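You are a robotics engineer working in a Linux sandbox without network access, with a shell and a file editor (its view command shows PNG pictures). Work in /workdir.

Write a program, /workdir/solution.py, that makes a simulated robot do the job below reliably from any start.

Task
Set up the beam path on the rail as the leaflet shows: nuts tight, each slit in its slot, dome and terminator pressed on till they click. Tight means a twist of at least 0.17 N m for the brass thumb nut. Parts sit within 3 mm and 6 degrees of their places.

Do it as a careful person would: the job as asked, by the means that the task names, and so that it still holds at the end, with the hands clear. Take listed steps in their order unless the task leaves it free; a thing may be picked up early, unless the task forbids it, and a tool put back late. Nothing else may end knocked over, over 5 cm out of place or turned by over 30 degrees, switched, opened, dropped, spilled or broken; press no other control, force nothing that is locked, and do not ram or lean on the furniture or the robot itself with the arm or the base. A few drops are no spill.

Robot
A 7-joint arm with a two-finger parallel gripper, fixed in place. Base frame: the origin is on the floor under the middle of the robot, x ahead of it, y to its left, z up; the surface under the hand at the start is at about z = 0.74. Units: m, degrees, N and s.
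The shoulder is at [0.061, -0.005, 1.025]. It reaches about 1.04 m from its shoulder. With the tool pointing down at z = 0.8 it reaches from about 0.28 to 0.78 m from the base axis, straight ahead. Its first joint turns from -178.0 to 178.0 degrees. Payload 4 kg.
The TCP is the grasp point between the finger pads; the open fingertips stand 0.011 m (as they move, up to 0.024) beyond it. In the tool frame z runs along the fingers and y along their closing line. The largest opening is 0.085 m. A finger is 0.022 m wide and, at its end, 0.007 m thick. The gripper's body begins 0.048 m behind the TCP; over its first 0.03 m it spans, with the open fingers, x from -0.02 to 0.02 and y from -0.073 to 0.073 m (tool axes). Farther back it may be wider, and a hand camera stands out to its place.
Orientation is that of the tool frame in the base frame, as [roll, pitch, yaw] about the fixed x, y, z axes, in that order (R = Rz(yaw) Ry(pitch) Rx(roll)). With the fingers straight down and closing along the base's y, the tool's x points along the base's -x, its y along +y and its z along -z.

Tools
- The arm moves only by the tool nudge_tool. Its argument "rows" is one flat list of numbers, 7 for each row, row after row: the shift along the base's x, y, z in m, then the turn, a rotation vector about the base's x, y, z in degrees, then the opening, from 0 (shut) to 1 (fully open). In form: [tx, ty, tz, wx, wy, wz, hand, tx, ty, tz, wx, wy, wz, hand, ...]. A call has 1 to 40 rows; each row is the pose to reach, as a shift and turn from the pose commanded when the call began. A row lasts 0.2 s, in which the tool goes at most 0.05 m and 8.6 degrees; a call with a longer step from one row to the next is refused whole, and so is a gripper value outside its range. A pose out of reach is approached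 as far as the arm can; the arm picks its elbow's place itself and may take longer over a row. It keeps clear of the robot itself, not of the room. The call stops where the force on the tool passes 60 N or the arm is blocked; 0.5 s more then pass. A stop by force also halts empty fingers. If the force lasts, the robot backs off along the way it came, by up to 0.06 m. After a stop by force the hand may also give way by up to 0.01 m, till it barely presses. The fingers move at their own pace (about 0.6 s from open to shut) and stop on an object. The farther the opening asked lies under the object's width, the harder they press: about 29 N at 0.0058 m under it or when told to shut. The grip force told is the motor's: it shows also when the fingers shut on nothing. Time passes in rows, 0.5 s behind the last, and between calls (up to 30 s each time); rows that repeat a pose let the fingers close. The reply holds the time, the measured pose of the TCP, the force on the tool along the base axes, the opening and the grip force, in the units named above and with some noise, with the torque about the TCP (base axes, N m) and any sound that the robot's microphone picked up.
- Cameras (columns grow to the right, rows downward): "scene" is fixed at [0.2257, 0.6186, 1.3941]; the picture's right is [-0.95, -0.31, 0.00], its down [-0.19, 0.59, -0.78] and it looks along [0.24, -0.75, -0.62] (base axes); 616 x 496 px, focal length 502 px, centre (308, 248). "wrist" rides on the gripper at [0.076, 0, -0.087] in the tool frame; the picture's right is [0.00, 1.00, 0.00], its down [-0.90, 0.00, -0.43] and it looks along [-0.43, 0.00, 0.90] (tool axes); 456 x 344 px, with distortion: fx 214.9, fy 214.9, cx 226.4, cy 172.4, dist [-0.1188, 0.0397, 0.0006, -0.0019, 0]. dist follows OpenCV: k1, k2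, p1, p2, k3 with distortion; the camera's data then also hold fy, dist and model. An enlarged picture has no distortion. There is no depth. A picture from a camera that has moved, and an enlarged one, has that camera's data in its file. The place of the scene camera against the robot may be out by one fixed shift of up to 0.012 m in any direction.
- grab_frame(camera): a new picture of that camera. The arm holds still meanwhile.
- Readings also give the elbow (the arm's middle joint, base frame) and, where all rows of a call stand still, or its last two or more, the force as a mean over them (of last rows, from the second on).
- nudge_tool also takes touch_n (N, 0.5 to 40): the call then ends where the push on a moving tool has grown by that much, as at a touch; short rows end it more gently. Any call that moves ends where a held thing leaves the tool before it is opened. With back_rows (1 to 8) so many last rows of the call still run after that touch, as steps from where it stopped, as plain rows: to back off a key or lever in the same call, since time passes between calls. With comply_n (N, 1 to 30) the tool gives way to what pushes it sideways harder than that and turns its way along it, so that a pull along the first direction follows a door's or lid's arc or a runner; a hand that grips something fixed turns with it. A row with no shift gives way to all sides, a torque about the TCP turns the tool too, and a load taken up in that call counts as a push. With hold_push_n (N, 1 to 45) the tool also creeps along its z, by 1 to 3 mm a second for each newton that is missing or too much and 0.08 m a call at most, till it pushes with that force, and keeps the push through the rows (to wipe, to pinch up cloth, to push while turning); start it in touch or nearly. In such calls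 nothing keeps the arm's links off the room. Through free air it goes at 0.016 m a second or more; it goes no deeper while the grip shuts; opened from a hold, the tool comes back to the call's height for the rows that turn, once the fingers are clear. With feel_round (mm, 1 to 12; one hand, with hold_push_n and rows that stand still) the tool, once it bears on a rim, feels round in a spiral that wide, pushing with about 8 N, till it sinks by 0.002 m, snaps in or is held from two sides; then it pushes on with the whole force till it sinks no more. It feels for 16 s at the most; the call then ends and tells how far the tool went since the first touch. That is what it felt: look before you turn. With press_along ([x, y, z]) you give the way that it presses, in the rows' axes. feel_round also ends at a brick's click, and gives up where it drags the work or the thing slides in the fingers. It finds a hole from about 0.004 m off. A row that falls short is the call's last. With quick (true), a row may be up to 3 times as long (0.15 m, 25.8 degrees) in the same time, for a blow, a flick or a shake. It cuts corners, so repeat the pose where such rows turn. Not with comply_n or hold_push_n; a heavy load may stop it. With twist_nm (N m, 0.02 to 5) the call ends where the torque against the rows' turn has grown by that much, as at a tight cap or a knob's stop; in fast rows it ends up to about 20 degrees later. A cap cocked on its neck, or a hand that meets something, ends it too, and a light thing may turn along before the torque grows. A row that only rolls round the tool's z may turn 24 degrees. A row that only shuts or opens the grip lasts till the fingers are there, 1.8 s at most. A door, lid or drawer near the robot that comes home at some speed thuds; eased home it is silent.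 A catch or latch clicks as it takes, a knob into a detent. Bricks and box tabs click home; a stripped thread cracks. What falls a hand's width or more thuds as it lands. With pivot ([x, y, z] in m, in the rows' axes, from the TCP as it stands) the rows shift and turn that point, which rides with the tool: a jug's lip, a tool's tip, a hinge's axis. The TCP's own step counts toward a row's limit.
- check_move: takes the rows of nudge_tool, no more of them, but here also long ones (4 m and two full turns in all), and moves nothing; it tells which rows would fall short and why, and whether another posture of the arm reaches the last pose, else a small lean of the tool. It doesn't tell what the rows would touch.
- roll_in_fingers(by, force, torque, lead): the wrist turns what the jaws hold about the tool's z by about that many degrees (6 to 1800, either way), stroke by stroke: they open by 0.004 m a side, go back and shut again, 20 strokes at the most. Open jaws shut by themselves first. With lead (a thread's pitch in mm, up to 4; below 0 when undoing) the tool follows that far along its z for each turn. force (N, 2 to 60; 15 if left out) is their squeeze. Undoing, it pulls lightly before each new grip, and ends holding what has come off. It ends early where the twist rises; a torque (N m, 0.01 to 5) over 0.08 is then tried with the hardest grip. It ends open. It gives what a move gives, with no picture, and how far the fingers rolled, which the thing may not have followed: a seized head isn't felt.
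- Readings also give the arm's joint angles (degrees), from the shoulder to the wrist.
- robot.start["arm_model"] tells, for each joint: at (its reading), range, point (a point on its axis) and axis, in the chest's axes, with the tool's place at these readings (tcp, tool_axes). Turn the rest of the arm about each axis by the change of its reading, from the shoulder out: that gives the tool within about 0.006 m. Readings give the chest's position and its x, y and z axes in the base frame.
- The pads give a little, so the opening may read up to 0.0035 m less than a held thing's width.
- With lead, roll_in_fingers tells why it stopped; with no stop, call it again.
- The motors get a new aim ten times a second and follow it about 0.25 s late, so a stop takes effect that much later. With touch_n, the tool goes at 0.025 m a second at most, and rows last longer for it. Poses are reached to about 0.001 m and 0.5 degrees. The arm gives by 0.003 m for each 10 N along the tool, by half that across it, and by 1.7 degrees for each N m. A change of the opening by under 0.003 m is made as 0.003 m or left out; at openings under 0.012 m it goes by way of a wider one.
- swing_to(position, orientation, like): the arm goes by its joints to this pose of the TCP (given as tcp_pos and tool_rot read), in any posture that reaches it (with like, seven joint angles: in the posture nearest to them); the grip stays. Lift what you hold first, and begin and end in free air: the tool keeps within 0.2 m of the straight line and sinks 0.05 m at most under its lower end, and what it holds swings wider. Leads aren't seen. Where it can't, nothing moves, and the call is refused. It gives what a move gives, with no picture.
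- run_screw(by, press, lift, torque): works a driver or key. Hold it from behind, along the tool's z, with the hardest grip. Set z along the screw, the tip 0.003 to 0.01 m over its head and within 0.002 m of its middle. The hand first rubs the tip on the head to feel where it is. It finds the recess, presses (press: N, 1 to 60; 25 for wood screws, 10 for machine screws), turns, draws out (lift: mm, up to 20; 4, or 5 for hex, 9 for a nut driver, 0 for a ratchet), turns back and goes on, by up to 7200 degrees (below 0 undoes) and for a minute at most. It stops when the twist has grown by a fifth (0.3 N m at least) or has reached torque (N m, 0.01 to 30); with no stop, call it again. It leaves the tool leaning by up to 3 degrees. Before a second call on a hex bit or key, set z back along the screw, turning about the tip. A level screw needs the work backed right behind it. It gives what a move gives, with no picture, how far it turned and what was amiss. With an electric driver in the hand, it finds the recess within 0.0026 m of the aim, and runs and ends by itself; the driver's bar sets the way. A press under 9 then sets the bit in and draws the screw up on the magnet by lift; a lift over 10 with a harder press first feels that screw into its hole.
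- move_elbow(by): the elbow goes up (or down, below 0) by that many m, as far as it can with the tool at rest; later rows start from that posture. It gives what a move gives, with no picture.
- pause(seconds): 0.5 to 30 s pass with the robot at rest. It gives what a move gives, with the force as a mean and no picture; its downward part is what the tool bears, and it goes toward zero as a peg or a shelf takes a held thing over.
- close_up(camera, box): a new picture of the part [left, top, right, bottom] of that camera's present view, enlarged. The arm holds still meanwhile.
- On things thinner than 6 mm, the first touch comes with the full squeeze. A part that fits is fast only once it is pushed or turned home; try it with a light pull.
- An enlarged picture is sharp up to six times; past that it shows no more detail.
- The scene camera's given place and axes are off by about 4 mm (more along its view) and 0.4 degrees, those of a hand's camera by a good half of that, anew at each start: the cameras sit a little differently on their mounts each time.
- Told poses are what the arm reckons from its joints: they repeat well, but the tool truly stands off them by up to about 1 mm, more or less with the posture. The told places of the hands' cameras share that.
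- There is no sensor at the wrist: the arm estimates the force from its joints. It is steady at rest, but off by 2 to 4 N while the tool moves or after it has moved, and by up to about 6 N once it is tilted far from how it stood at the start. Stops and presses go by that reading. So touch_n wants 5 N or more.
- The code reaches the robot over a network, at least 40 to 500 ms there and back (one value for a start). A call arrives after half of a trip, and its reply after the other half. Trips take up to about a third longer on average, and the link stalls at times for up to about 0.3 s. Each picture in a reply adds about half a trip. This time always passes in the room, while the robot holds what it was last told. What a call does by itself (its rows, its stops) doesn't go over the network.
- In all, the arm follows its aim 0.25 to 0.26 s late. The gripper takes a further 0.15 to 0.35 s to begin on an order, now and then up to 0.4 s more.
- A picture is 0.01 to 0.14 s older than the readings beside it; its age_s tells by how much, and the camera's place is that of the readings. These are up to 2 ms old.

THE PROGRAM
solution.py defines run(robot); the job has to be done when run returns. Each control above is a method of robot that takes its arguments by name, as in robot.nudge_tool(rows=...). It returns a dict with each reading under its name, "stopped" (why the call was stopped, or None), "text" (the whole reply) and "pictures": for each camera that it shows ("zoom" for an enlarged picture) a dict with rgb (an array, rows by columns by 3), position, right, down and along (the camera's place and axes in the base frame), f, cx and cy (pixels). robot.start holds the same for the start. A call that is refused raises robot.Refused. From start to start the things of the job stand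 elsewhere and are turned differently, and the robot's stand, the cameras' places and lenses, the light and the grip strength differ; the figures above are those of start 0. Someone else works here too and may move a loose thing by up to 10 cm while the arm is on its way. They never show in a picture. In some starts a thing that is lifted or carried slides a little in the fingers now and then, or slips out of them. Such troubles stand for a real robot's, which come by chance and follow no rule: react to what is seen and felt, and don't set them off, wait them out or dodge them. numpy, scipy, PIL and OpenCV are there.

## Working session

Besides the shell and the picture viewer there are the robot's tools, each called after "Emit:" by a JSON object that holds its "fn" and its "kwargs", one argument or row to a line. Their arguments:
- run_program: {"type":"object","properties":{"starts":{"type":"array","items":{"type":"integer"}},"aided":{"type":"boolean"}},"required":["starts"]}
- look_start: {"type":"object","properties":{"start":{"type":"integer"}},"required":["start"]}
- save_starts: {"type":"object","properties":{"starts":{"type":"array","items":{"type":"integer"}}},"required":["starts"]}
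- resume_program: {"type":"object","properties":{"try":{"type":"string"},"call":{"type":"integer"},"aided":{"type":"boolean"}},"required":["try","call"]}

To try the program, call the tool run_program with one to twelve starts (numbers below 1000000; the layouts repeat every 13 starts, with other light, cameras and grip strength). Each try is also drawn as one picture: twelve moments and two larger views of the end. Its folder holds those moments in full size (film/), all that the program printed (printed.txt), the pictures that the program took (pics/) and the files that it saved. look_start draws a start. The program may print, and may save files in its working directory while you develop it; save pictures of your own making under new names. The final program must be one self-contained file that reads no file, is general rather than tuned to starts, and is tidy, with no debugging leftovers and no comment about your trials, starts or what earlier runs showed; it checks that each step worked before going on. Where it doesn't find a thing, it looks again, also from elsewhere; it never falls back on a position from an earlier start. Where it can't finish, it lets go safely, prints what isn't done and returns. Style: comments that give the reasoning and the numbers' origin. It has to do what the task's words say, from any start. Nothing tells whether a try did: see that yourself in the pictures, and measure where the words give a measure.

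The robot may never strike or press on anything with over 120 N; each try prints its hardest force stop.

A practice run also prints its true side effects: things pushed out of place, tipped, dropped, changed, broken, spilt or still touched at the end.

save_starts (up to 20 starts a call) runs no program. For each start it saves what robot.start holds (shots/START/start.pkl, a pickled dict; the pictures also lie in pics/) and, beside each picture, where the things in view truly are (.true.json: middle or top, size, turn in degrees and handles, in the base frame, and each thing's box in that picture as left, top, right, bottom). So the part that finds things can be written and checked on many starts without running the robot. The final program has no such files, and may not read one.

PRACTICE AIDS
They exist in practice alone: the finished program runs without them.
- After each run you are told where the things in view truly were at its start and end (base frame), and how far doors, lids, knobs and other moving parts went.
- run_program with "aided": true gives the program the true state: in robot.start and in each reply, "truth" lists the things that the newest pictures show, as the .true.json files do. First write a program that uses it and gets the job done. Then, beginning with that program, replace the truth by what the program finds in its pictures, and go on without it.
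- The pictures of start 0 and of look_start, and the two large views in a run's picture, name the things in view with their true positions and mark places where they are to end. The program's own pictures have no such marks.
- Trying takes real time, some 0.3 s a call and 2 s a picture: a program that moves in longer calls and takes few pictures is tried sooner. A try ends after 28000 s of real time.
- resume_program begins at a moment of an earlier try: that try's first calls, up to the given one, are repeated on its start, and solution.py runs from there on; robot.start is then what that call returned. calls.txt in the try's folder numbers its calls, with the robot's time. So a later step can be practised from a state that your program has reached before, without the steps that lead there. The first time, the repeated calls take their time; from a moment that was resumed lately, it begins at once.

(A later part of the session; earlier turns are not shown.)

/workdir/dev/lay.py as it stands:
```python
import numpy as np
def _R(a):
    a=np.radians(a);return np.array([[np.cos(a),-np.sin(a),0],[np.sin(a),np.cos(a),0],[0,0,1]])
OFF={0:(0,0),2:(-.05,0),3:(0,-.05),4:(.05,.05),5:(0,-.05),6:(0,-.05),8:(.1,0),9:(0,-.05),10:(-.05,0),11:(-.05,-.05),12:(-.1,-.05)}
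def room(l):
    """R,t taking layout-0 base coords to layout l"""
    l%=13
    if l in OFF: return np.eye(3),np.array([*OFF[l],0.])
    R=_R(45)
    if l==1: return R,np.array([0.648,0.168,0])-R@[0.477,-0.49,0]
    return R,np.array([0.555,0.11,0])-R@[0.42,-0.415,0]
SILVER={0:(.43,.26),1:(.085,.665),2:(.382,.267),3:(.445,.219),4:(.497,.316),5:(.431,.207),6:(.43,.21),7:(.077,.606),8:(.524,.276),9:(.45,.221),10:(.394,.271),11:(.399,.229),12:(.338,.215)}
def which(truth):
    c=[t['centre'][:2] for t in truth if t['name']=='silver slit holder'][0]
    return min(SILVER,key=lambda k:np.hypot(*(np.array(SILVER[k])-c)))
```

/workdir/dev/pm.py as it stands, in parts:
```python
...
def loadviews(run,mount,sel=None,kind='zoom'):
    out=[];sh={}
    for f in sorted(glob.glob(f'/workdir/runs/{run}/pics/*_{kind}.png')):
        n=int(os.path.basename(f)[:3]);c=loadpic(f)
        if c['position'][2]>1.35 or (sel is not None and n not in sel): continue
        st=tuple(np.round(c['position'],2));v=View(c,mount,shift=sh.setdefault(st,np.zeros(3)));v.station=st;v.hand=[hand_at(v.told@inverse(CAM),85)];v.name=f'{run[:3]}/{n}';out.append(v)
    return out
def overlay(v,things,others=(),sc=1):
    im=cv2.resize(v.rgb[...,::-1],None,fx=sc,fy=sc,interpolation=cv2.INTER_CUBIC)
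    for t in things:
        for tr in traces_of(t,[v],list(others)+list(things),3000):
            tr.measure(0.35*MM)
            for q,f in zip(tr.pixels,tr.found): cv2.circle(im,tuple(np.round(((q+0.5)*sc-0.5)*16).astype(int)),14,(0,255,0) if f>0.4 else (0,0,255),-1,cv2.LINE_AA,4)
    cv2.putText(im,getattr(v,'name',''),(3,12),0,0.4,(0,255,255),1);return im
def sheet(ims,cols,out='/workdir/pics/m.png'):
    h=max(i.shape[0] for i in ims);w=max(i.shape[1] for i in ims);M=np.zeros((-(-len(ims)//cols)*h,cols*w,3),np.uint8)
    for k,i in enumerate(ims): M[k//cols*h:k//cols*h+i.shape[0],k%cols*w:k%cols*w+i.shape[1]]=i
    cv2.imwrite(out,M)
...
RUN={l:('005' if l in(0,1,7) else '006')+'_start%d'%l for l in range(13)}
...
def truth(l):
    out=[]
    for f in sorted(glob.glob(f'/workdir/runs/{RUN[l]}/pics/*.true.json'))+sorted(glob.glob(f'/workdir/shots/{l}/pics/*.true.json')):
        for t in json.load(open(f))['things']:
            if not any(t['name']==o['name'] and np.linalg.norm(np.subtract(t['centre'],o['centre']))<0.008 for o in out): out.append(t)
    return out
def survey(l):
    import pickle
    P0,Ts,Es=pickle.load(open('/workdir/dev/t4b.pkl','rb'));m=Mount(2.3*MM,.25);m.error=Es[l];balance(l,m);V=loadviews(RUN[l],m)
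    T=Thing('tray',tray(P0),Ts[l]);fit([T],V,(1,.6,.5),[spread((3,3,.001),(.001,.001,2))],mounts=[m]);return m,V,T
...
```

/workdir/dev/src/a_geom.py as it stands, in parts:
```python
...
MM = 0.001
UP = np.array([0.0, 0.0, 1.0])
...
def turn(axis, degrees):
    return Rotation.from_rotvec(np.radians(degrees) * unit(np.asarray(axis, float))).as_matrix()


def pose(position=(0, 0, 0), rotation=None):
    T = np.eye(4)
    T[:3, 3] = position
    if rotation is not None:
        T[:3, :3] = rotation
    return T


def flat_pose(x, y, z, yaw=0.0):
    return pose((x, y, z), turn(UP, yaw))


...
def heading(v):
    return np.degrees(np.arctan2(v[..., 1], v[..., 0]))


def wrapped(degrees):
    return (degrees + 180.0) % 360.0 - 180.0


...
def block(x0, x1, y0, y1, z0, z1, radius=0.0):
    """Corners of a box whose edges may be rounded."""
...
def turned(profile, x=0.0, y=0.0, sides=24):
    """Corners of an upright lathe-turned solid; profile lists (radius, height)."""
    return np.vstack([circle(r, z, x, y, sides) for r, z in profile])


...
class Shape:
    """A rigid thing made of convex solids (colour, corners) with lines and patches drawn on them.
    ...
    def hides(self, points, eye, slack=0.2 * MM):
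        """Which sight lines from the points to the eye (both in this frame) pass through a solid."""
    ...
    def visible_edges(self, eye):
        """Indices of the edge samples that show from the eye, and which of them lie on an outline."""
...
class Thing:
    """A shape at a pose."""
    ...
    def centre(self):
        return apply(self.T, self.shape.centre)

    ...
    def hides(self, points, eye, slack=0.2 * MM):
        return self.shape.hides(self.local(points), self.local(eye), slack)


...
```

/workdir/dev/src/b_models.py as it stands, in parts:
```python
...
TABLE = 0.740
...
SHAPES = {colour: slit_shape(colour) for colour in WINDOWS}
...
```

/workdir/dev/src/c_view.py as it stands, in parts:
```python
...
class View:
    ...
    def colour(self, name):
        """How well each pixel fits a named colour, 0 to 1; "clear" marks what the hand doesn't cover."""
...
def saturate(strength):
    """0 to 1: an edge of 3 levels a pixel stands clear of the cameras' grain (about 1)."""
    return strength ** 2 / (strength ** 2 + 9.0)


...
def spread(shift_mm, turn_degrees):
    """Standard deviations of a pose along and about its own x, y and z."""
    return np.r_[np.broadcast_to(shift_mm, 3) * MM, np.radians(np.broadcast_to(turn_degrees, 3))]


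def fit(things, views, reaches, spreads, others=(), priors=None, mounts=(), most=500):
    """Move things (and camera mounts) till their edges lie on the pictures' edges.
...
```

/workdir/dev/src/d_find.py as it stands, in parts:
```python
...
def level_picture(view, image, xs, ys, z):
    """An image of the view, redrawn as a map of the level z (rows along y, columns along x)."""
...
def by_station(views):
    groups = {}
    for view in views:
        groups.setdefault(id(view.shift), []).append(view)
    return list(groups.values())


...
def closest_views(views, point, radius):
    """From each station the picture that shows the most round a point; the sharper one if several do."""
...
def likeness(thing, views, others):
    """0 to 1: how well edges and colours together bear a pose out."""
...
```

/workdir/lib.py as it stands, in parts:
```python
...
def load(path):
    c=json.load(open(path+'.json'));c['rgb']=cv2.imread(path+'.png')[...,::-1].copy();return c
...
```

View /workdir/pics/m.png

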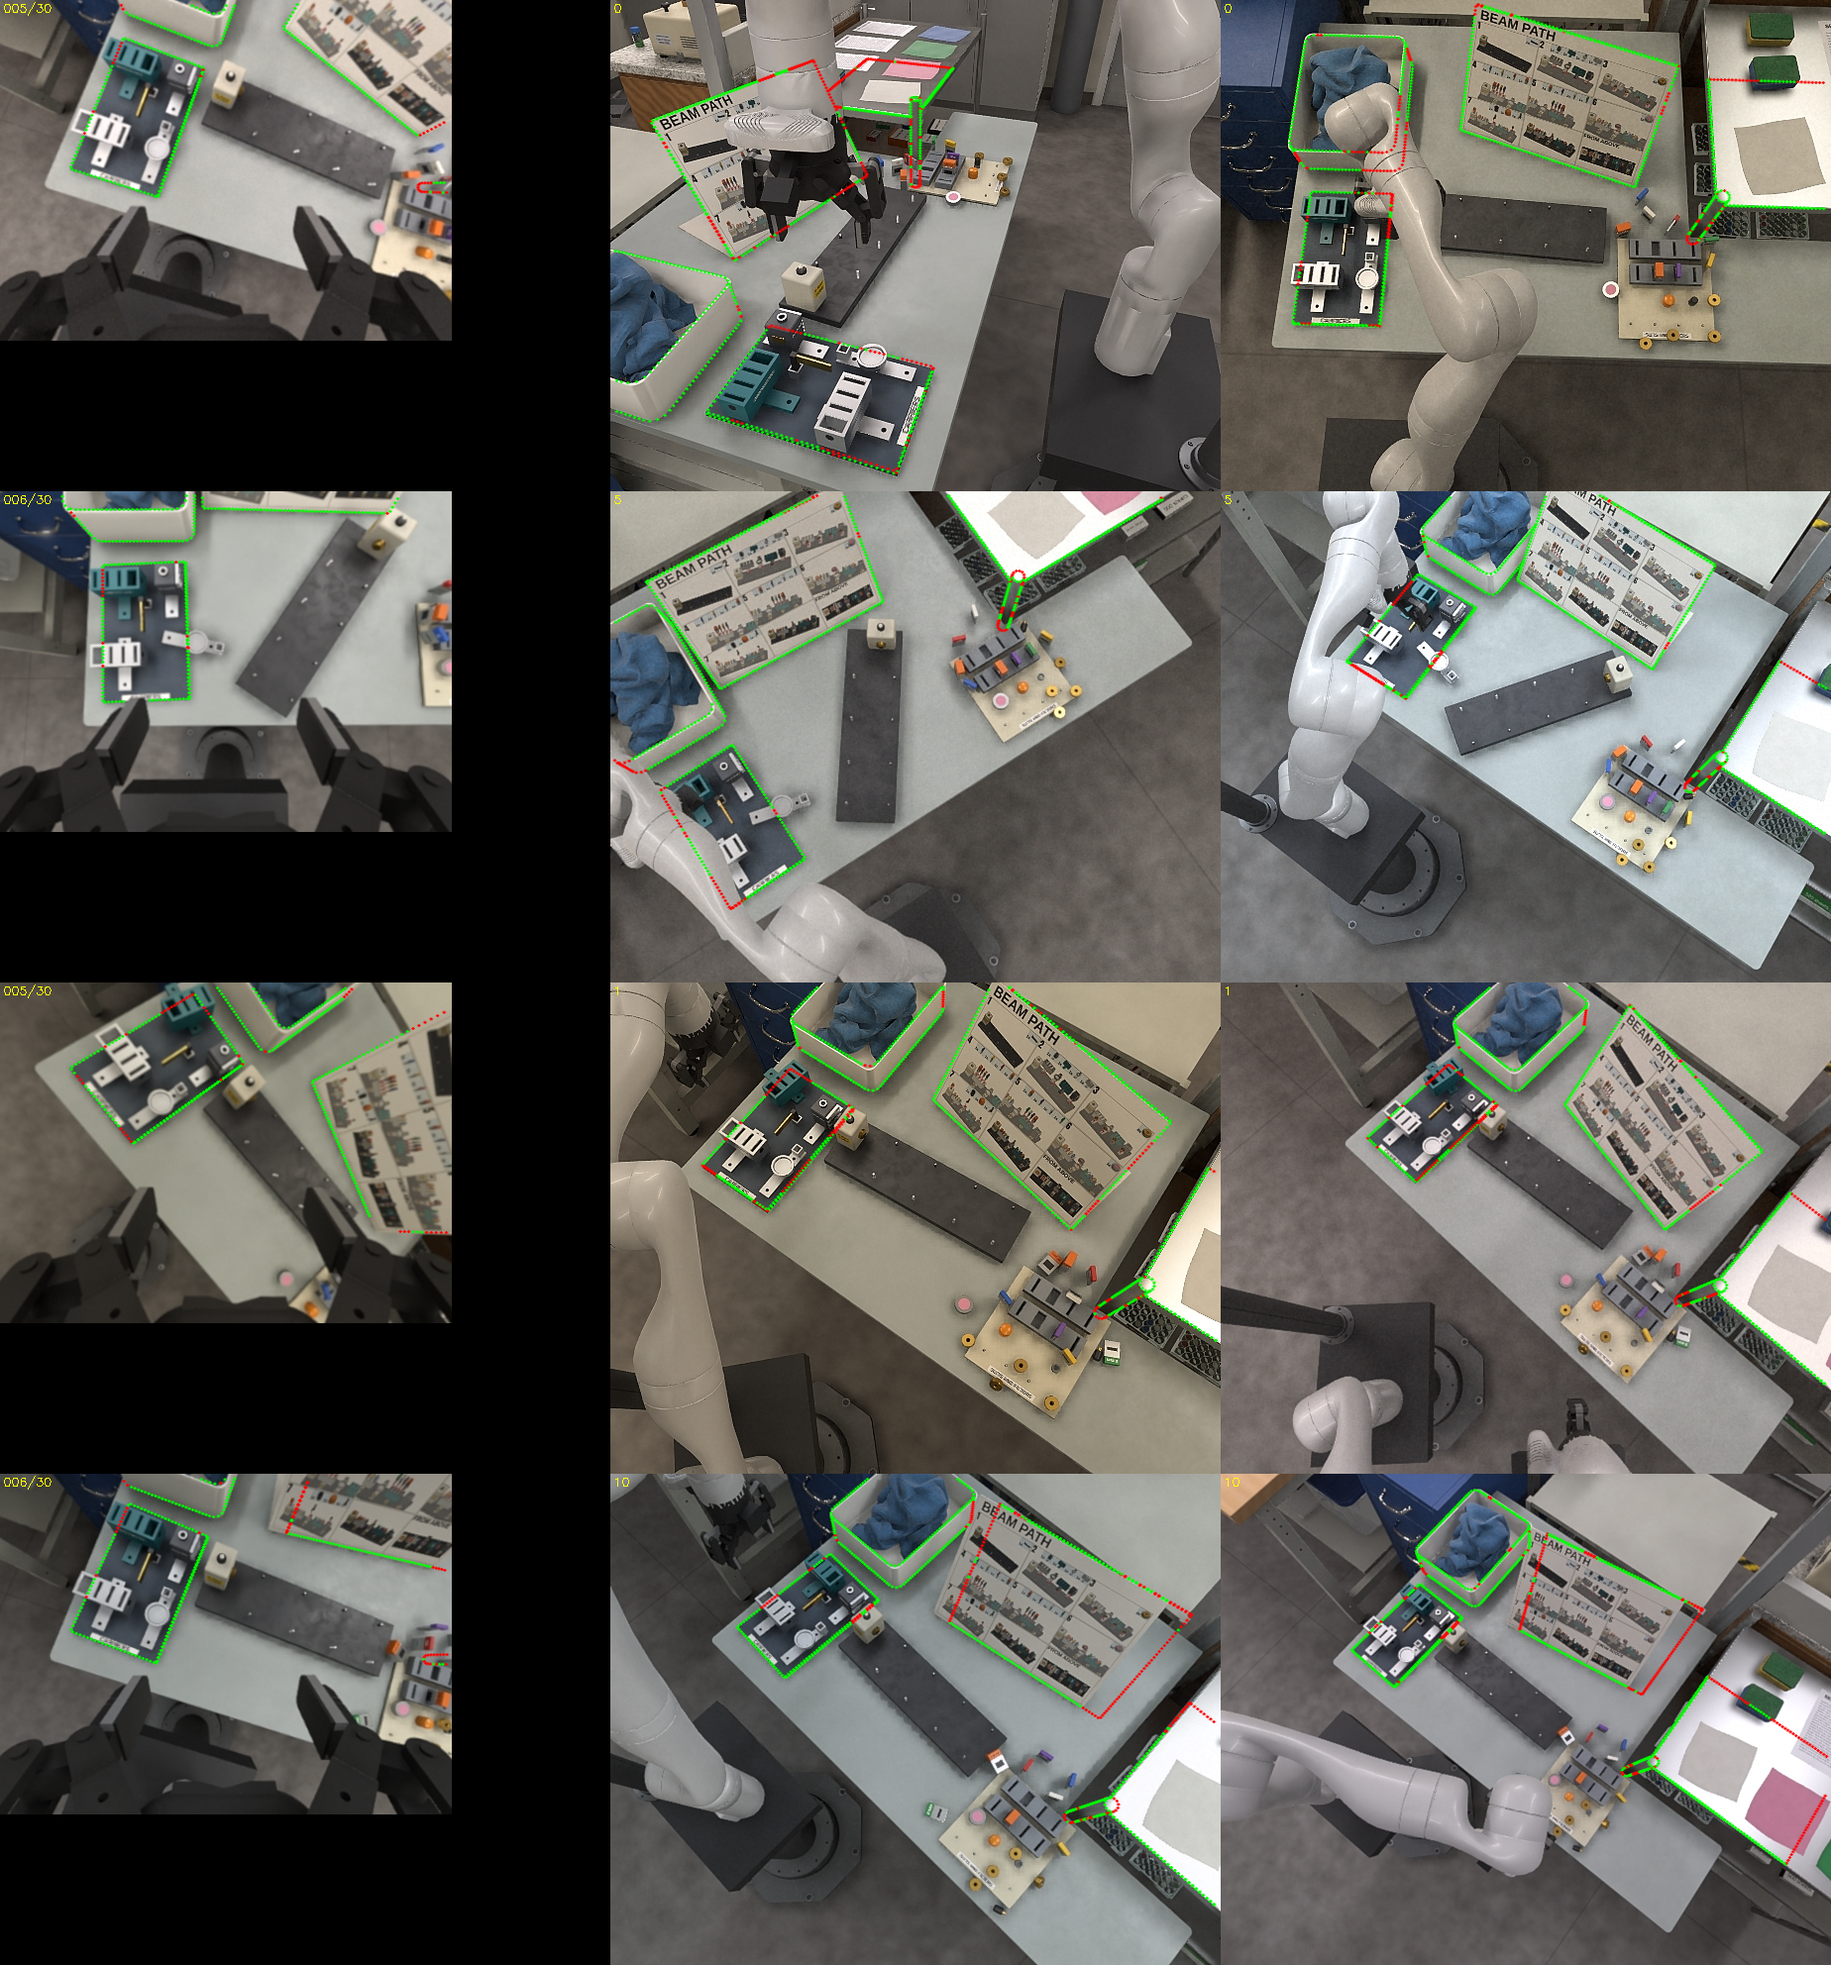

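```bash
cd /workdir/dev
python - <<'E'
import pickle,numpy as np
np.set_printoptions(precision=4,suppress=True,linewidth=200)
s=pickle.load(open('../shots/0/start.pkl','rb'));print({k:v for k,v in s.items() if k not in('pictures','text','truth')})
for i in range(26):
    s=pickle.load(open(f'../shots/{i}/start.pkl','rb'));print(i,s['chest position'],s['tcp_pos'],s['tool_rot'],s['joint angles'],round(float(np.degrees(np.arctan2(s['chest axes'][0][1],1))),2))
E
```

```text
{'stopped': None, 'clock': 0.0, 'tcp_pos': [0.4741, -0.1397, 0.9987], 'tool_rot': [-180.0, 0.0, 180.0], 'force': [0.0, 0.0, 0.0], 'moment': [0.0, 0.0, 0.0], 'grip_width': 0.085, 'grasp_force': 0.0, 'joint angles': [10.8, 23.0, 42.7, 92.1, -16.2, 71.4, -145.2], 'elbow': [0.2268, 0.025, 1.41], 'chest position': [0.0001, -0.0, 1.0247], 'chest axes': [[1.0, 0.0004, 0.0], [-0.0004, 1.0, 0.0], [0.0, 0.0, 1.0]], 'arm_model': {'at': [10.84, 23.0, 42.71, 92.07, -16.22, 71.37, -145.18], 'range': [[-175.0, 175.0], [-126.0, 126.0], [-175.0, 175.0], [2.0, 145.0], [-175.0, 175.0], [-117.0, 117.0], [-175.0, 175.0]], 'point': [[0.06, 0.0, -0.1284], [0.061, -0.0053, 0.0], [0.1429, 0.0039, 0.1937], [0.2267, 0.0247, 0.3856], [0.3918, -0.0827, 0.3172], [0.4742, -0.1399, 0.2833], [0.4742, -0.1398, 0.1159]], 'axis': [[0.0, 0.0, 1.0], [-0.188, 0.9822, 0.0], [-0.3837, -0.0735, -0.9205], [0.475, 0.8391, -0.265], [-0.7776, 0.5412, 0.3201], [0.5712, 0.8208, -0.0003], [0.0008, -0.0001, 1.0]], 'slides': [False, False, False, False, False, False, False], 'tcp': [0.4741, -0.1397, -0.0262], 'tool_axes': [[-1.0, 0.0002, 0.0008], [0.0002, 1.0, 0.0001], [-0.0008, 0.0001, -1.0]]}}
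0 [0.0001, -0.0, 1.0247] [0.4741, -0.1397, 0.9987] [-180.0, 0.0, 180.0] [10.8, 23.0, 42.7, 92.1, -16.2, 71.4, -145.2] 0.02
1 [-0.0001, 0.0001, 1.0249] [0.5282, -0.1301, 1.0078] [180.0, 0.1, -179.9] [11.1, 29.5, 43.8, 81.3, -20.5, 77.2, -146.5] 0.0
2 [-0.0002, -0.0001, 1.0247] [0.1323, -0.4402, 1.0568] [-180.0, 0.0, -179.9] [-80.1, 19.0, 1.2, 81.4, -0.4, 79.7, -98.7] 0.02
3 [0.0001, 0.0, 1.0249] [0.2624, -0.3771, 1.0748] [-180.0, 0.0, -179.9] [-62.0, 16.2, -0.1, 82.0, 0.1, 81.9, -118.0] 0.02
4 [-0.0001, 0.0002, 1.0249] [0.2074, -0.3647, 1.0001] [-180.0, 0.0, 180.0] [-68.3, 14.3, -0.2, 98.7, 0.0, 67.0, -111.8] 0.02
5 [0.0, -0.0003, 1.0249] [0.4797, -0.0277, 1.0913] [179.9, 0.1, -180.0] [-48.4, 33.6, -79.9, 79.3, 33.0, 93.3, 152.6] 0.0
6 [0.0001, -0.0002, 1.0249] [0.3587, -0.2876, 1.0599] [179.9, 0.2, -180.0] [-42.2, 14.6, 2.6, 86.9, -0.9, 78.5, -135.0] 0.02
7 [0.0, 0.0, 1.0246] [0.4786, 0.0081, 1.0429] [180.0, 0.1, 179.9] [130.5, -45.2, 84.1, 90.2, 45.1, 94.0, 135.1] 0.0
8 [-0.0, 0.0001, 1.025] [0.2566, -0.3821, 1.0539] [-179.9, 0.0, -179.9] [-62.7, 16.8, 0.4, 85.0, -0.1, 78.2, -116.8] 0.02
9 [-0.0001, -0.0002, 1.0249] [0.4912, -0.1898, 1.0054] [180.0, 0.1, 180.0] [0.8, 26.5, 38.5, 84.6, -16.8, 74.7, -140.8] 0.02
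10 [0.0001, -0.0001, 1.0249] [0.151, -0.4346, 1.0786] [-179.9, 0.0, 180.0] [-61.7, 18.6, 24.1, 79.1, -7.6, 83.8, -94.5] 0.02
11 [0.0001, -0.0001, 1.0247] [0.2345, -0.3961, 1.0766] [-179.9, 0.0, -180.0] [-64.3, 16.6, 3.0, 81.0, -0.8, 82.3, -112.7] 0.02
12 [-0.0002, 0.0001, 1.0247] [0.2922, -0.3557, 1.0638] [-179.9, 0.1, -179.8] [-56.8, 15.8, 0.3, 84.5, -0.1, 79.6, -122.6] 0.02
13 [-0.0, 0.0002, 1.0249] [0.5029, 0.0385, 1.0407] [180.0, 0.0, -180.0] [-33.8, 32.8, -65.9, 82.6, 29.8, 83.7, 148.2] 0.02
14 [-0.0002, -0.0002, 1.0249] [0.4562, -0.0571, 1.0582] [-180.0, 0.0, 179.9] [118.9, -44.3, 80.1, 91.2, 43.8, 96.0, 143.1] 0.0
15 [-0.0001, 0.0002, 1.0246] [0.3941, -0.2512, 1.0922] [-179.9, 0.0, 180.0] [-21.0, 14.6, 21.7, 81.7, -5.3, 84.6, -137.5] 0.02
16 [-0.0001, -0.0001, 1.0248] [0.1685, -0.4277, 1.0288] [-180.0, 0.0, -180.0] [-75.9, 19.2, 0.1, 86.3, -0.1, 74.5, -104.0] 0.0
17 [-0.0002, -0.0001, 1.0249] [0.4666, -0.2369, 1.0088] [180.0, 0.0, -179.9] [-10.1, 25.2, 31.0, 84.0, -13.2, 74.4, -137.7] 0.02
18 [-0.0, 0.0001, 1.0249] [0.4254, 0.054, 1.0693] [-180.0, 0.1, -179.9] [-45.9, 25.0, -79.3, 91.6, 24.7, 83.9, 145.0] 0.0
19 [-0.0001, 0.0001, 1.0248] [0.491, -0.2334, 1.0689] [-179.9, 0.0, 180.0] [-7.8, 26.7, 35.1, 71.3, -15.0, 86.4, -139.1] 0.0
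20 [-0.0001, 0.0, 1.0248] [0.1551, 0.4334, 1.0775] [180.0, 0.0, 180.0] [79.1, 18.1, 2.4, 78.8, -0.7, 83.1, 103.3] 0.0
21 [-0.0, -0.0, 1.0248] [0.5187, -0.1615, 1.0107] [180.0, 0.0, -179.8] [5.0, 28.7, 40.0, 80.7, -18.5, 77.2, -144.2] 0.02
22 [0.0001, -0.0001, 1.0249] [0.4556, 0.0624, 1.0245] [179.9, 0.0, -180.0] [-34.8, 26.0, -64.1, 92.9, 23.9, 76.4, 147.1] 0.02
23 [0.0, 0.0002, 1.0248] [0.2522, -0.3843, 1.0736] [-180.0, 0.1, -179.9] [-63.0, 16.3, 1.0, 82.0, -0.4, 81.6, -116.0] 0.0
24 [-0.0001, 0.0, 1.0248] [0.4181, -0.1901, 1.096] [-180.0, 0.0, 179.9] [-0.9, 13.7, 36.0, 83.7, -8.1, 85.1, -143.3] 0.02
25 [0.0001, -0.0, 1.0249] [0.4619, -0.3174, 1.02] [180.0, 0.0, 179.9] [-25.9, 29.6, 21.6, 73.2, -10.7, 79.2, -133.2] 0.02
```

```bash
cd /workdir/dev; export OMP_NUM_THREADS=1 OPENBLAS_NUM_THREADS=1; cat >> src/b_models.py <<'E'

# Things to keep clear of. The cart stands in the bench's notch and the basket at its far end; both
# are drawn in the frame of the cream tray, which is fixed to the bench.
SHAPES.update(
    leaflet=Shape([("white", [(x + d, y, z) for d in (0, 2) for y in (-210.6, 210.6) for x, z in ((0, 0), (148, 265))])], spacing=8),
    mat=Shape([("dark", block(-148.8, 148.8, -90.3, 90.3, 0, 8))], spacing=8),
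    cart=Shape([("grey", turned([(14, -30), (14, 160)], 150, -91, 12)), ("grey", block(150, 600, -560, -91, -30, 125))], spacing=8),
    basket=Shape([("white", block(257, 553, 587, 819, 0, 95))], spacing=8))
BENCH = np.array([(-135, -410), (112, -410), (112, -65), (615, -65), (615, 825), (-135, 825)]) * MM
E
cat >> src/d_find.py <<'E'


# ------------------------------------------------------------------ finding what stands upright

class Maps:
    """The pictures redrawn as maps of levels over the table, in which templates are slid about."""

    WAYS = 8                                # directions that edges are sorted into

    def __init__(self, views, low, high, step):
        self.stations, self.step = by_station(views), step
        self.xs, self.ys = (np.arange(low[i], high[i], step) for i in (0, 1))
        self.smooth, self.maps = {}, {}

    def _drawn(self, group, image_of, z):
        """One station's pictures on one level, and where they show anything."""
        drawn, shown = 0, np.zeros((len(self.ys), len(self.xs)), np.float32)
        for view in sorted(group, key=lambda v: v.f):
            clear = level_picture(view, view.colour("clear"), self.xs, self.ys, z) > 0.99
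            level = level_picture(view, image_of(view), self.xs, self.ys, z)
            drawn, shown = np.where(clear.reshape(clear.shape + (1,) * (level.ndim - 2)), level, drawn), np.maximum(shown, clear)
        return drawn, cv2.erode(shown, np.ones((3, 3)))

    def _smooth(self, view):
        if view not in self.smooth:
            sigma = max(0.35 * self.step * view.f / (view.eye[2] - TABLE), 0.3)
            self.smooth[view] = cv2.GaussianBlur(view.rgb.astype(np.float32), (0, 0), sigma)
        return self.smooth[view]

    def _edges(self, level):
        gx, gy = (cv2.Sobel(level, cv2.CV_32F, *d, scale=0.125) for d in ((1, 0), (0, 1)))
        even, mixed = np.mean(gy * gy - gx * gx, -1), -2 * np.mean(gx * gy, -1)
        ways = np.arange(self.WAYS) * 2 * np.pi / self.WAYS
        both = np.hypot(even, mixed) + 1e-6
        return np.float32([saturate(np.sqrt(both) / 1.5) * np.maximum((even * np.cos(a) + mixed * np.sin(a)) / both, 0) ** 2
                           for a in ways])

    def get(self, what, level):
        """The map of a colour or of "edges" at a level (counted in steps); 0.2 where nothing is seen."""
        if (what, level) not in self.maps:
            total, count = 0.2 * 0.1, 0.1
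            for group in self.stations:
                image_of = self._smooth if what == "edges" else lambda view: view.colour(what)
                drawn, shown = self._drawn(group, image_of, TABLE + level * self.step)
                total, count = total + shown * (self._edges(drawn) if what == "edges" else drawn), count + shown
            self.maps[what, level] = np.float32(total / count)
        return self.maps[what, level]

    def search(self, shape, z, most):
        """The best poses of a shape standing at height z, by its level edges and its top's colours."""
        eye = shape.centre + [0, 0, 5.0]
        edges, _ = shape.visible_edges(eye)
        edges = edges[np.abs(shape.tangents[edges, 2]) < 0.9]
        rng = np.random.default_rng(0)
        edges = rng.choice(edges, min(110, len(edges)), False, shape.length[edges] / shape.length[edges].sum())
        top = np.flatnonzero((shape.skin_normals[:, 2] > 0.4) & ~shape.hides(shape.skin, eye))
        top = rng.choice(top, min(50, len(top)), False)
        points = np.vstack([shape.points[edges], shape.skin[top]])
        levels = np.round((points[:, 2] + z - TABLE) / self.step).astype(int)
        pad = int(np.abs(points).max() * 1.5 / self.step) + 2
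        kinds = ["edges"] * len(edges) + list(shape.skin_colours[top])
        maps = {key: np.pad(m, [(0, 0)] * (m.ndim - 2) + [(pad, pad)] * 2, constant_values=0.2)
                for key in set(zip(kinds, levels)) for m in [self.get(*key)]}
        rows, columns = len(self.ys), len(self.xs)
        best, best_yaw = np.zeros((rows, columns), np.float32), np.zeros((rows, columns))
        for yaw in np.linspace(0, 360, int(np.clip(4.5 * shape.radius / self.step, 60, 150)), endpoint=False):
            offsets = np.round(points @ turn(UP, yaw).T / self.step).astype(int) + pad
            ways = np.round((heading(shape.tangents[edges]) + yaw) / 180 * self.WAYS).astype(int) % self.WAYS
            sums = np.zeros((2, rows, columns), np.float32)
            for k, (i, j, _) in enumerate(offsets):
                layer = maps[kinds[k], levels[k]]
                sums[int(k >= len(edges))] += (layer[ways[k]] if k < len(edges) else layer)[j:j + rows, i:i + columns]
            score = sums[0] / len(edges) * (sums[1] / len(top) + 0.1)
            best_yaw[score > best] = yaw
            best = np.maximum(best, score)
        peaks = np.argwhere(best == cv2.dilate(best, np.ones((7, 7))))
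        peaks = sorted(peaks, key=lambda peak: -best[tuple(peak)])[:most]
        return [flat_pose(self.xs[i], self.ys[j], z, best_yaw[j, i]) for j, i in peaks]


def find_upright(kind, maps, views, heights, others, tilt=0.01):
    """The best place of a thing that stands at one of these heights, and its likeness."""
    results, coarse = [], maps.step / MM
    for z in heights:
        for T in maps.search(SHAPES[kind], z, 3):
            for flip in (0, 180):           # outlines are often alike after half a turn
                about_middle = pose(SHAPES[kind].centre) @ flat_pose(0, 0, 0, flip) @ pose(-SHAPES[kind].centre)
                thing = Thing(kind, SHAPES[kind], T @ about_middle)
                near = closest_views(views, thing.centre, thing.shape.radius) or views
                fit([thing], near, np.array([1.5, 1, 0.6, 0.4]) * coarse, [spread((10, 10, tilt), (tilt, tilt, 5))], others, most=250)
                results.append((likeness(thing, near, others), thing))
    return max(results, key=lambda result: result[0])[::-1]
E
sed -i 's/^TABLE=0.740;SOCKETED.*$//' pm.py
cat > t14.py <<'E'
from pm import *
import time
np.set_printoptions(precision=3,suppress=True,linewidth=200)
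NAME=dict(silver='silver slit holder',teal='teal slit holder',stage='sample stage',detector='strip detector',screen='brass scatter screen',rail='alignment rail')
ims=[]
for l in map(int,sys.argv[2:]):
    t0=time.time();m,V,T=survey(l);W=loadviews(RUN[l],m,kind='wrist')[1:];tr={t['name']:t for t in truth(l)};log='';th=[]
    M=Maps(W,(-.2,-.8),(1.1,.95),6*MM)
    for k,z in (('rail',.7595),('tray',.74),('mat',.74),('leaflet',.74)):
        t,sc=find_upright(k,M,W,[z],th);th.append(t);log+=' %s %.2f'%(k,sc)
    c=th[2].centre;M=Maps(W[3:],c[:2]-.26,c[:2]+.26,2.5*MM);t1=time.time()
    for k in ('teal','silver','detector','stage','screen'):
        t,sc=find_upright(k,M,W[3:],[.748,.74] if k!='screen' else [.75],th,tilt=3);th.append(t);log+=' %s %.2f'%(k,sc)
    for t in th:
        if NAME.get(t.name) in tr:
            e=np.linalg.norm(t.centre[:2]-tr[NAME[t.name]]['centre'][:2])*1e3;a=wrapped(heading(t.T[:3,0])-tr[NAME[t.name]]['yaw'])
            if e>3 or abs(a)>2: log+=' !!%s %.0fmm %.0fdeg'%(t.name,e,a)
    print(l,'%.0f+%.0fs'%(t1-t0,time.time()-t1),log);ims+=[overlay(W[3],th),overlay(W[4],th)]
sheet(ims,4,'../pics/'+sys.argv[1])
E
(python t14.py m.png 0 1 2 3 4 5 & python t14.py m2.png 6 7 8 9 10 11 12; wait)
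```

```text
0 5+4s  rail 0.32 tray 0.51 mat 0.48 leaflet 0.23 teal 0.00 silver 0.20 detector 0.19 stage 0.15 screen 0.06 !!teal 695mm 173deg !!silver 110mm -84deg !!detector 210mm -95deg !!stage 119mm 99deg !!screen 311mm 97deg
1 5+4s  rail 0.44 tray 0.48 mat 0.26 leaflet 0.18 teal 0.62 silver 0.72 detector 0.55 stage 0.62 screen 0.25
2 5+3s  rail 0.34 tray 0.48 mat 0.53 leaflet 0.19 teal 0.00 silver 0.20 detector 0.21 stage 0.11 screen 0.14 !!teal 648mm 132deg !!silver 110mm -91deg !!detector 200mm 98deg !!stage 144mm 82deg !!screen 397mm 91deg
3 5+3s  rail 0.42 tray 0.55 mat 0.44 leaflet 0.44 teal 0.00 silver 0.20 detector 0.16 stage 0.15 screen 0.07 !!teal 685mm 141deg !!silver 112mm -92deg !!detector 199mm 93deg !!stage 130mm -76deg !!screen 303mm -94deg
4 5+3s  rail 0.32 tray 0.51 mat 0.37 leaflet 0.22 teal 0.00 silver 0.19 detector 0.24 stage 0.07 screen 0.26 !!teal 735mm 145deg !!silver 95mm 92deg !!detector 218mm -81deg !!stage 119mm -78deg !!screen 309mm 48deg
5 5+3s  rail 0.36 tray 0.46 mat 0.42 leaflet 0.15 teal 0.00 silver 0.22 detector 0.27 stage 0.07 screen 0.15 !!teal 660mm 136deg !!silver 75mm 83deg !!detector 243mm 86deg !!stage 200mm 177deg !!screen 330mm -177deg
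6 6+3s  rail 0.32 tray 0.52 mat 0.41 leaflet 0.11 teal 0.00 silver 0.22 detector 0.28 stage 0.04 screen 0.07 !!teal 649mm -177deg !!silver 69mm 173deg !!detector 236mm 85deg !!stage 252mm -81deg !!screen 293mm -99deg
7 5+3s  rail 0.34 tray 0.49 mat 0.49 leaflet 0.24 teal 0.00 silver 0.09 detector 0.10 stage 0.10 screen 0.30 !!teal 794mm -134deg !!silver 364mm 90deg !!detector 380mm 92deg !!stage 356mm -79deg !!screen 538mm 50deg
8 5+3s  rail 0.29 tray 0.48 mat 0.30 leaflet 0.33 teal 0.00 silver 0.53 detector 0.20 stage 0.69 screen 0.10 !!teal 116mm -83deg !!detector 171mm -91deg !!screen 313mm 94deg
9 5+3s  rail 0.33 tray 0.57 mat 0.44 leaflet 0.28 teal 0.00 silver 0.22 detector 0.16 stage 0.11 screen 0.05 !!teal 682mm -179deg !!silver 95mm 102deg !!detector 207mm -89deg !!stage 145mm 109deg !!screen 342mm 97deg
10 4+3s  rail 0.30 tray 0.45 mat 0.53 leaflet 0.23 teal 0.00 silver 0.22 detector 0.12 stage 0.10 screen 0.28 !!teal 722mm 148deg !!silver 110mm -90deg !!detector 215mm -91deg !!stage 130mm 104deg !!screen 362mm -172deg
11 5+4s  rail 0.34 tray 0.40 mat 0.52 leaflet 0.25 teal 0.00 silver 0.11 detector 0.09 stage 0.09 screen 0.07 !!teal 187mm 171deg !!silver 92mm 82deg !!detector 292mm -179deg !!stage 93mm -85deg !!screen 305mm -3deg
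12 5+3s  rail 0.39 tray 0.48 mat 0.52 leaflet 0.15 teal 0.00 silver 0.22 detector 0.25 stage 0.14 screen 0.08 !!teal 602mm 85deg !!silver 79mm -88deg !!detector 198mm -90deg !!stage 149mm 174deg !!screen 288mm 96deg
```

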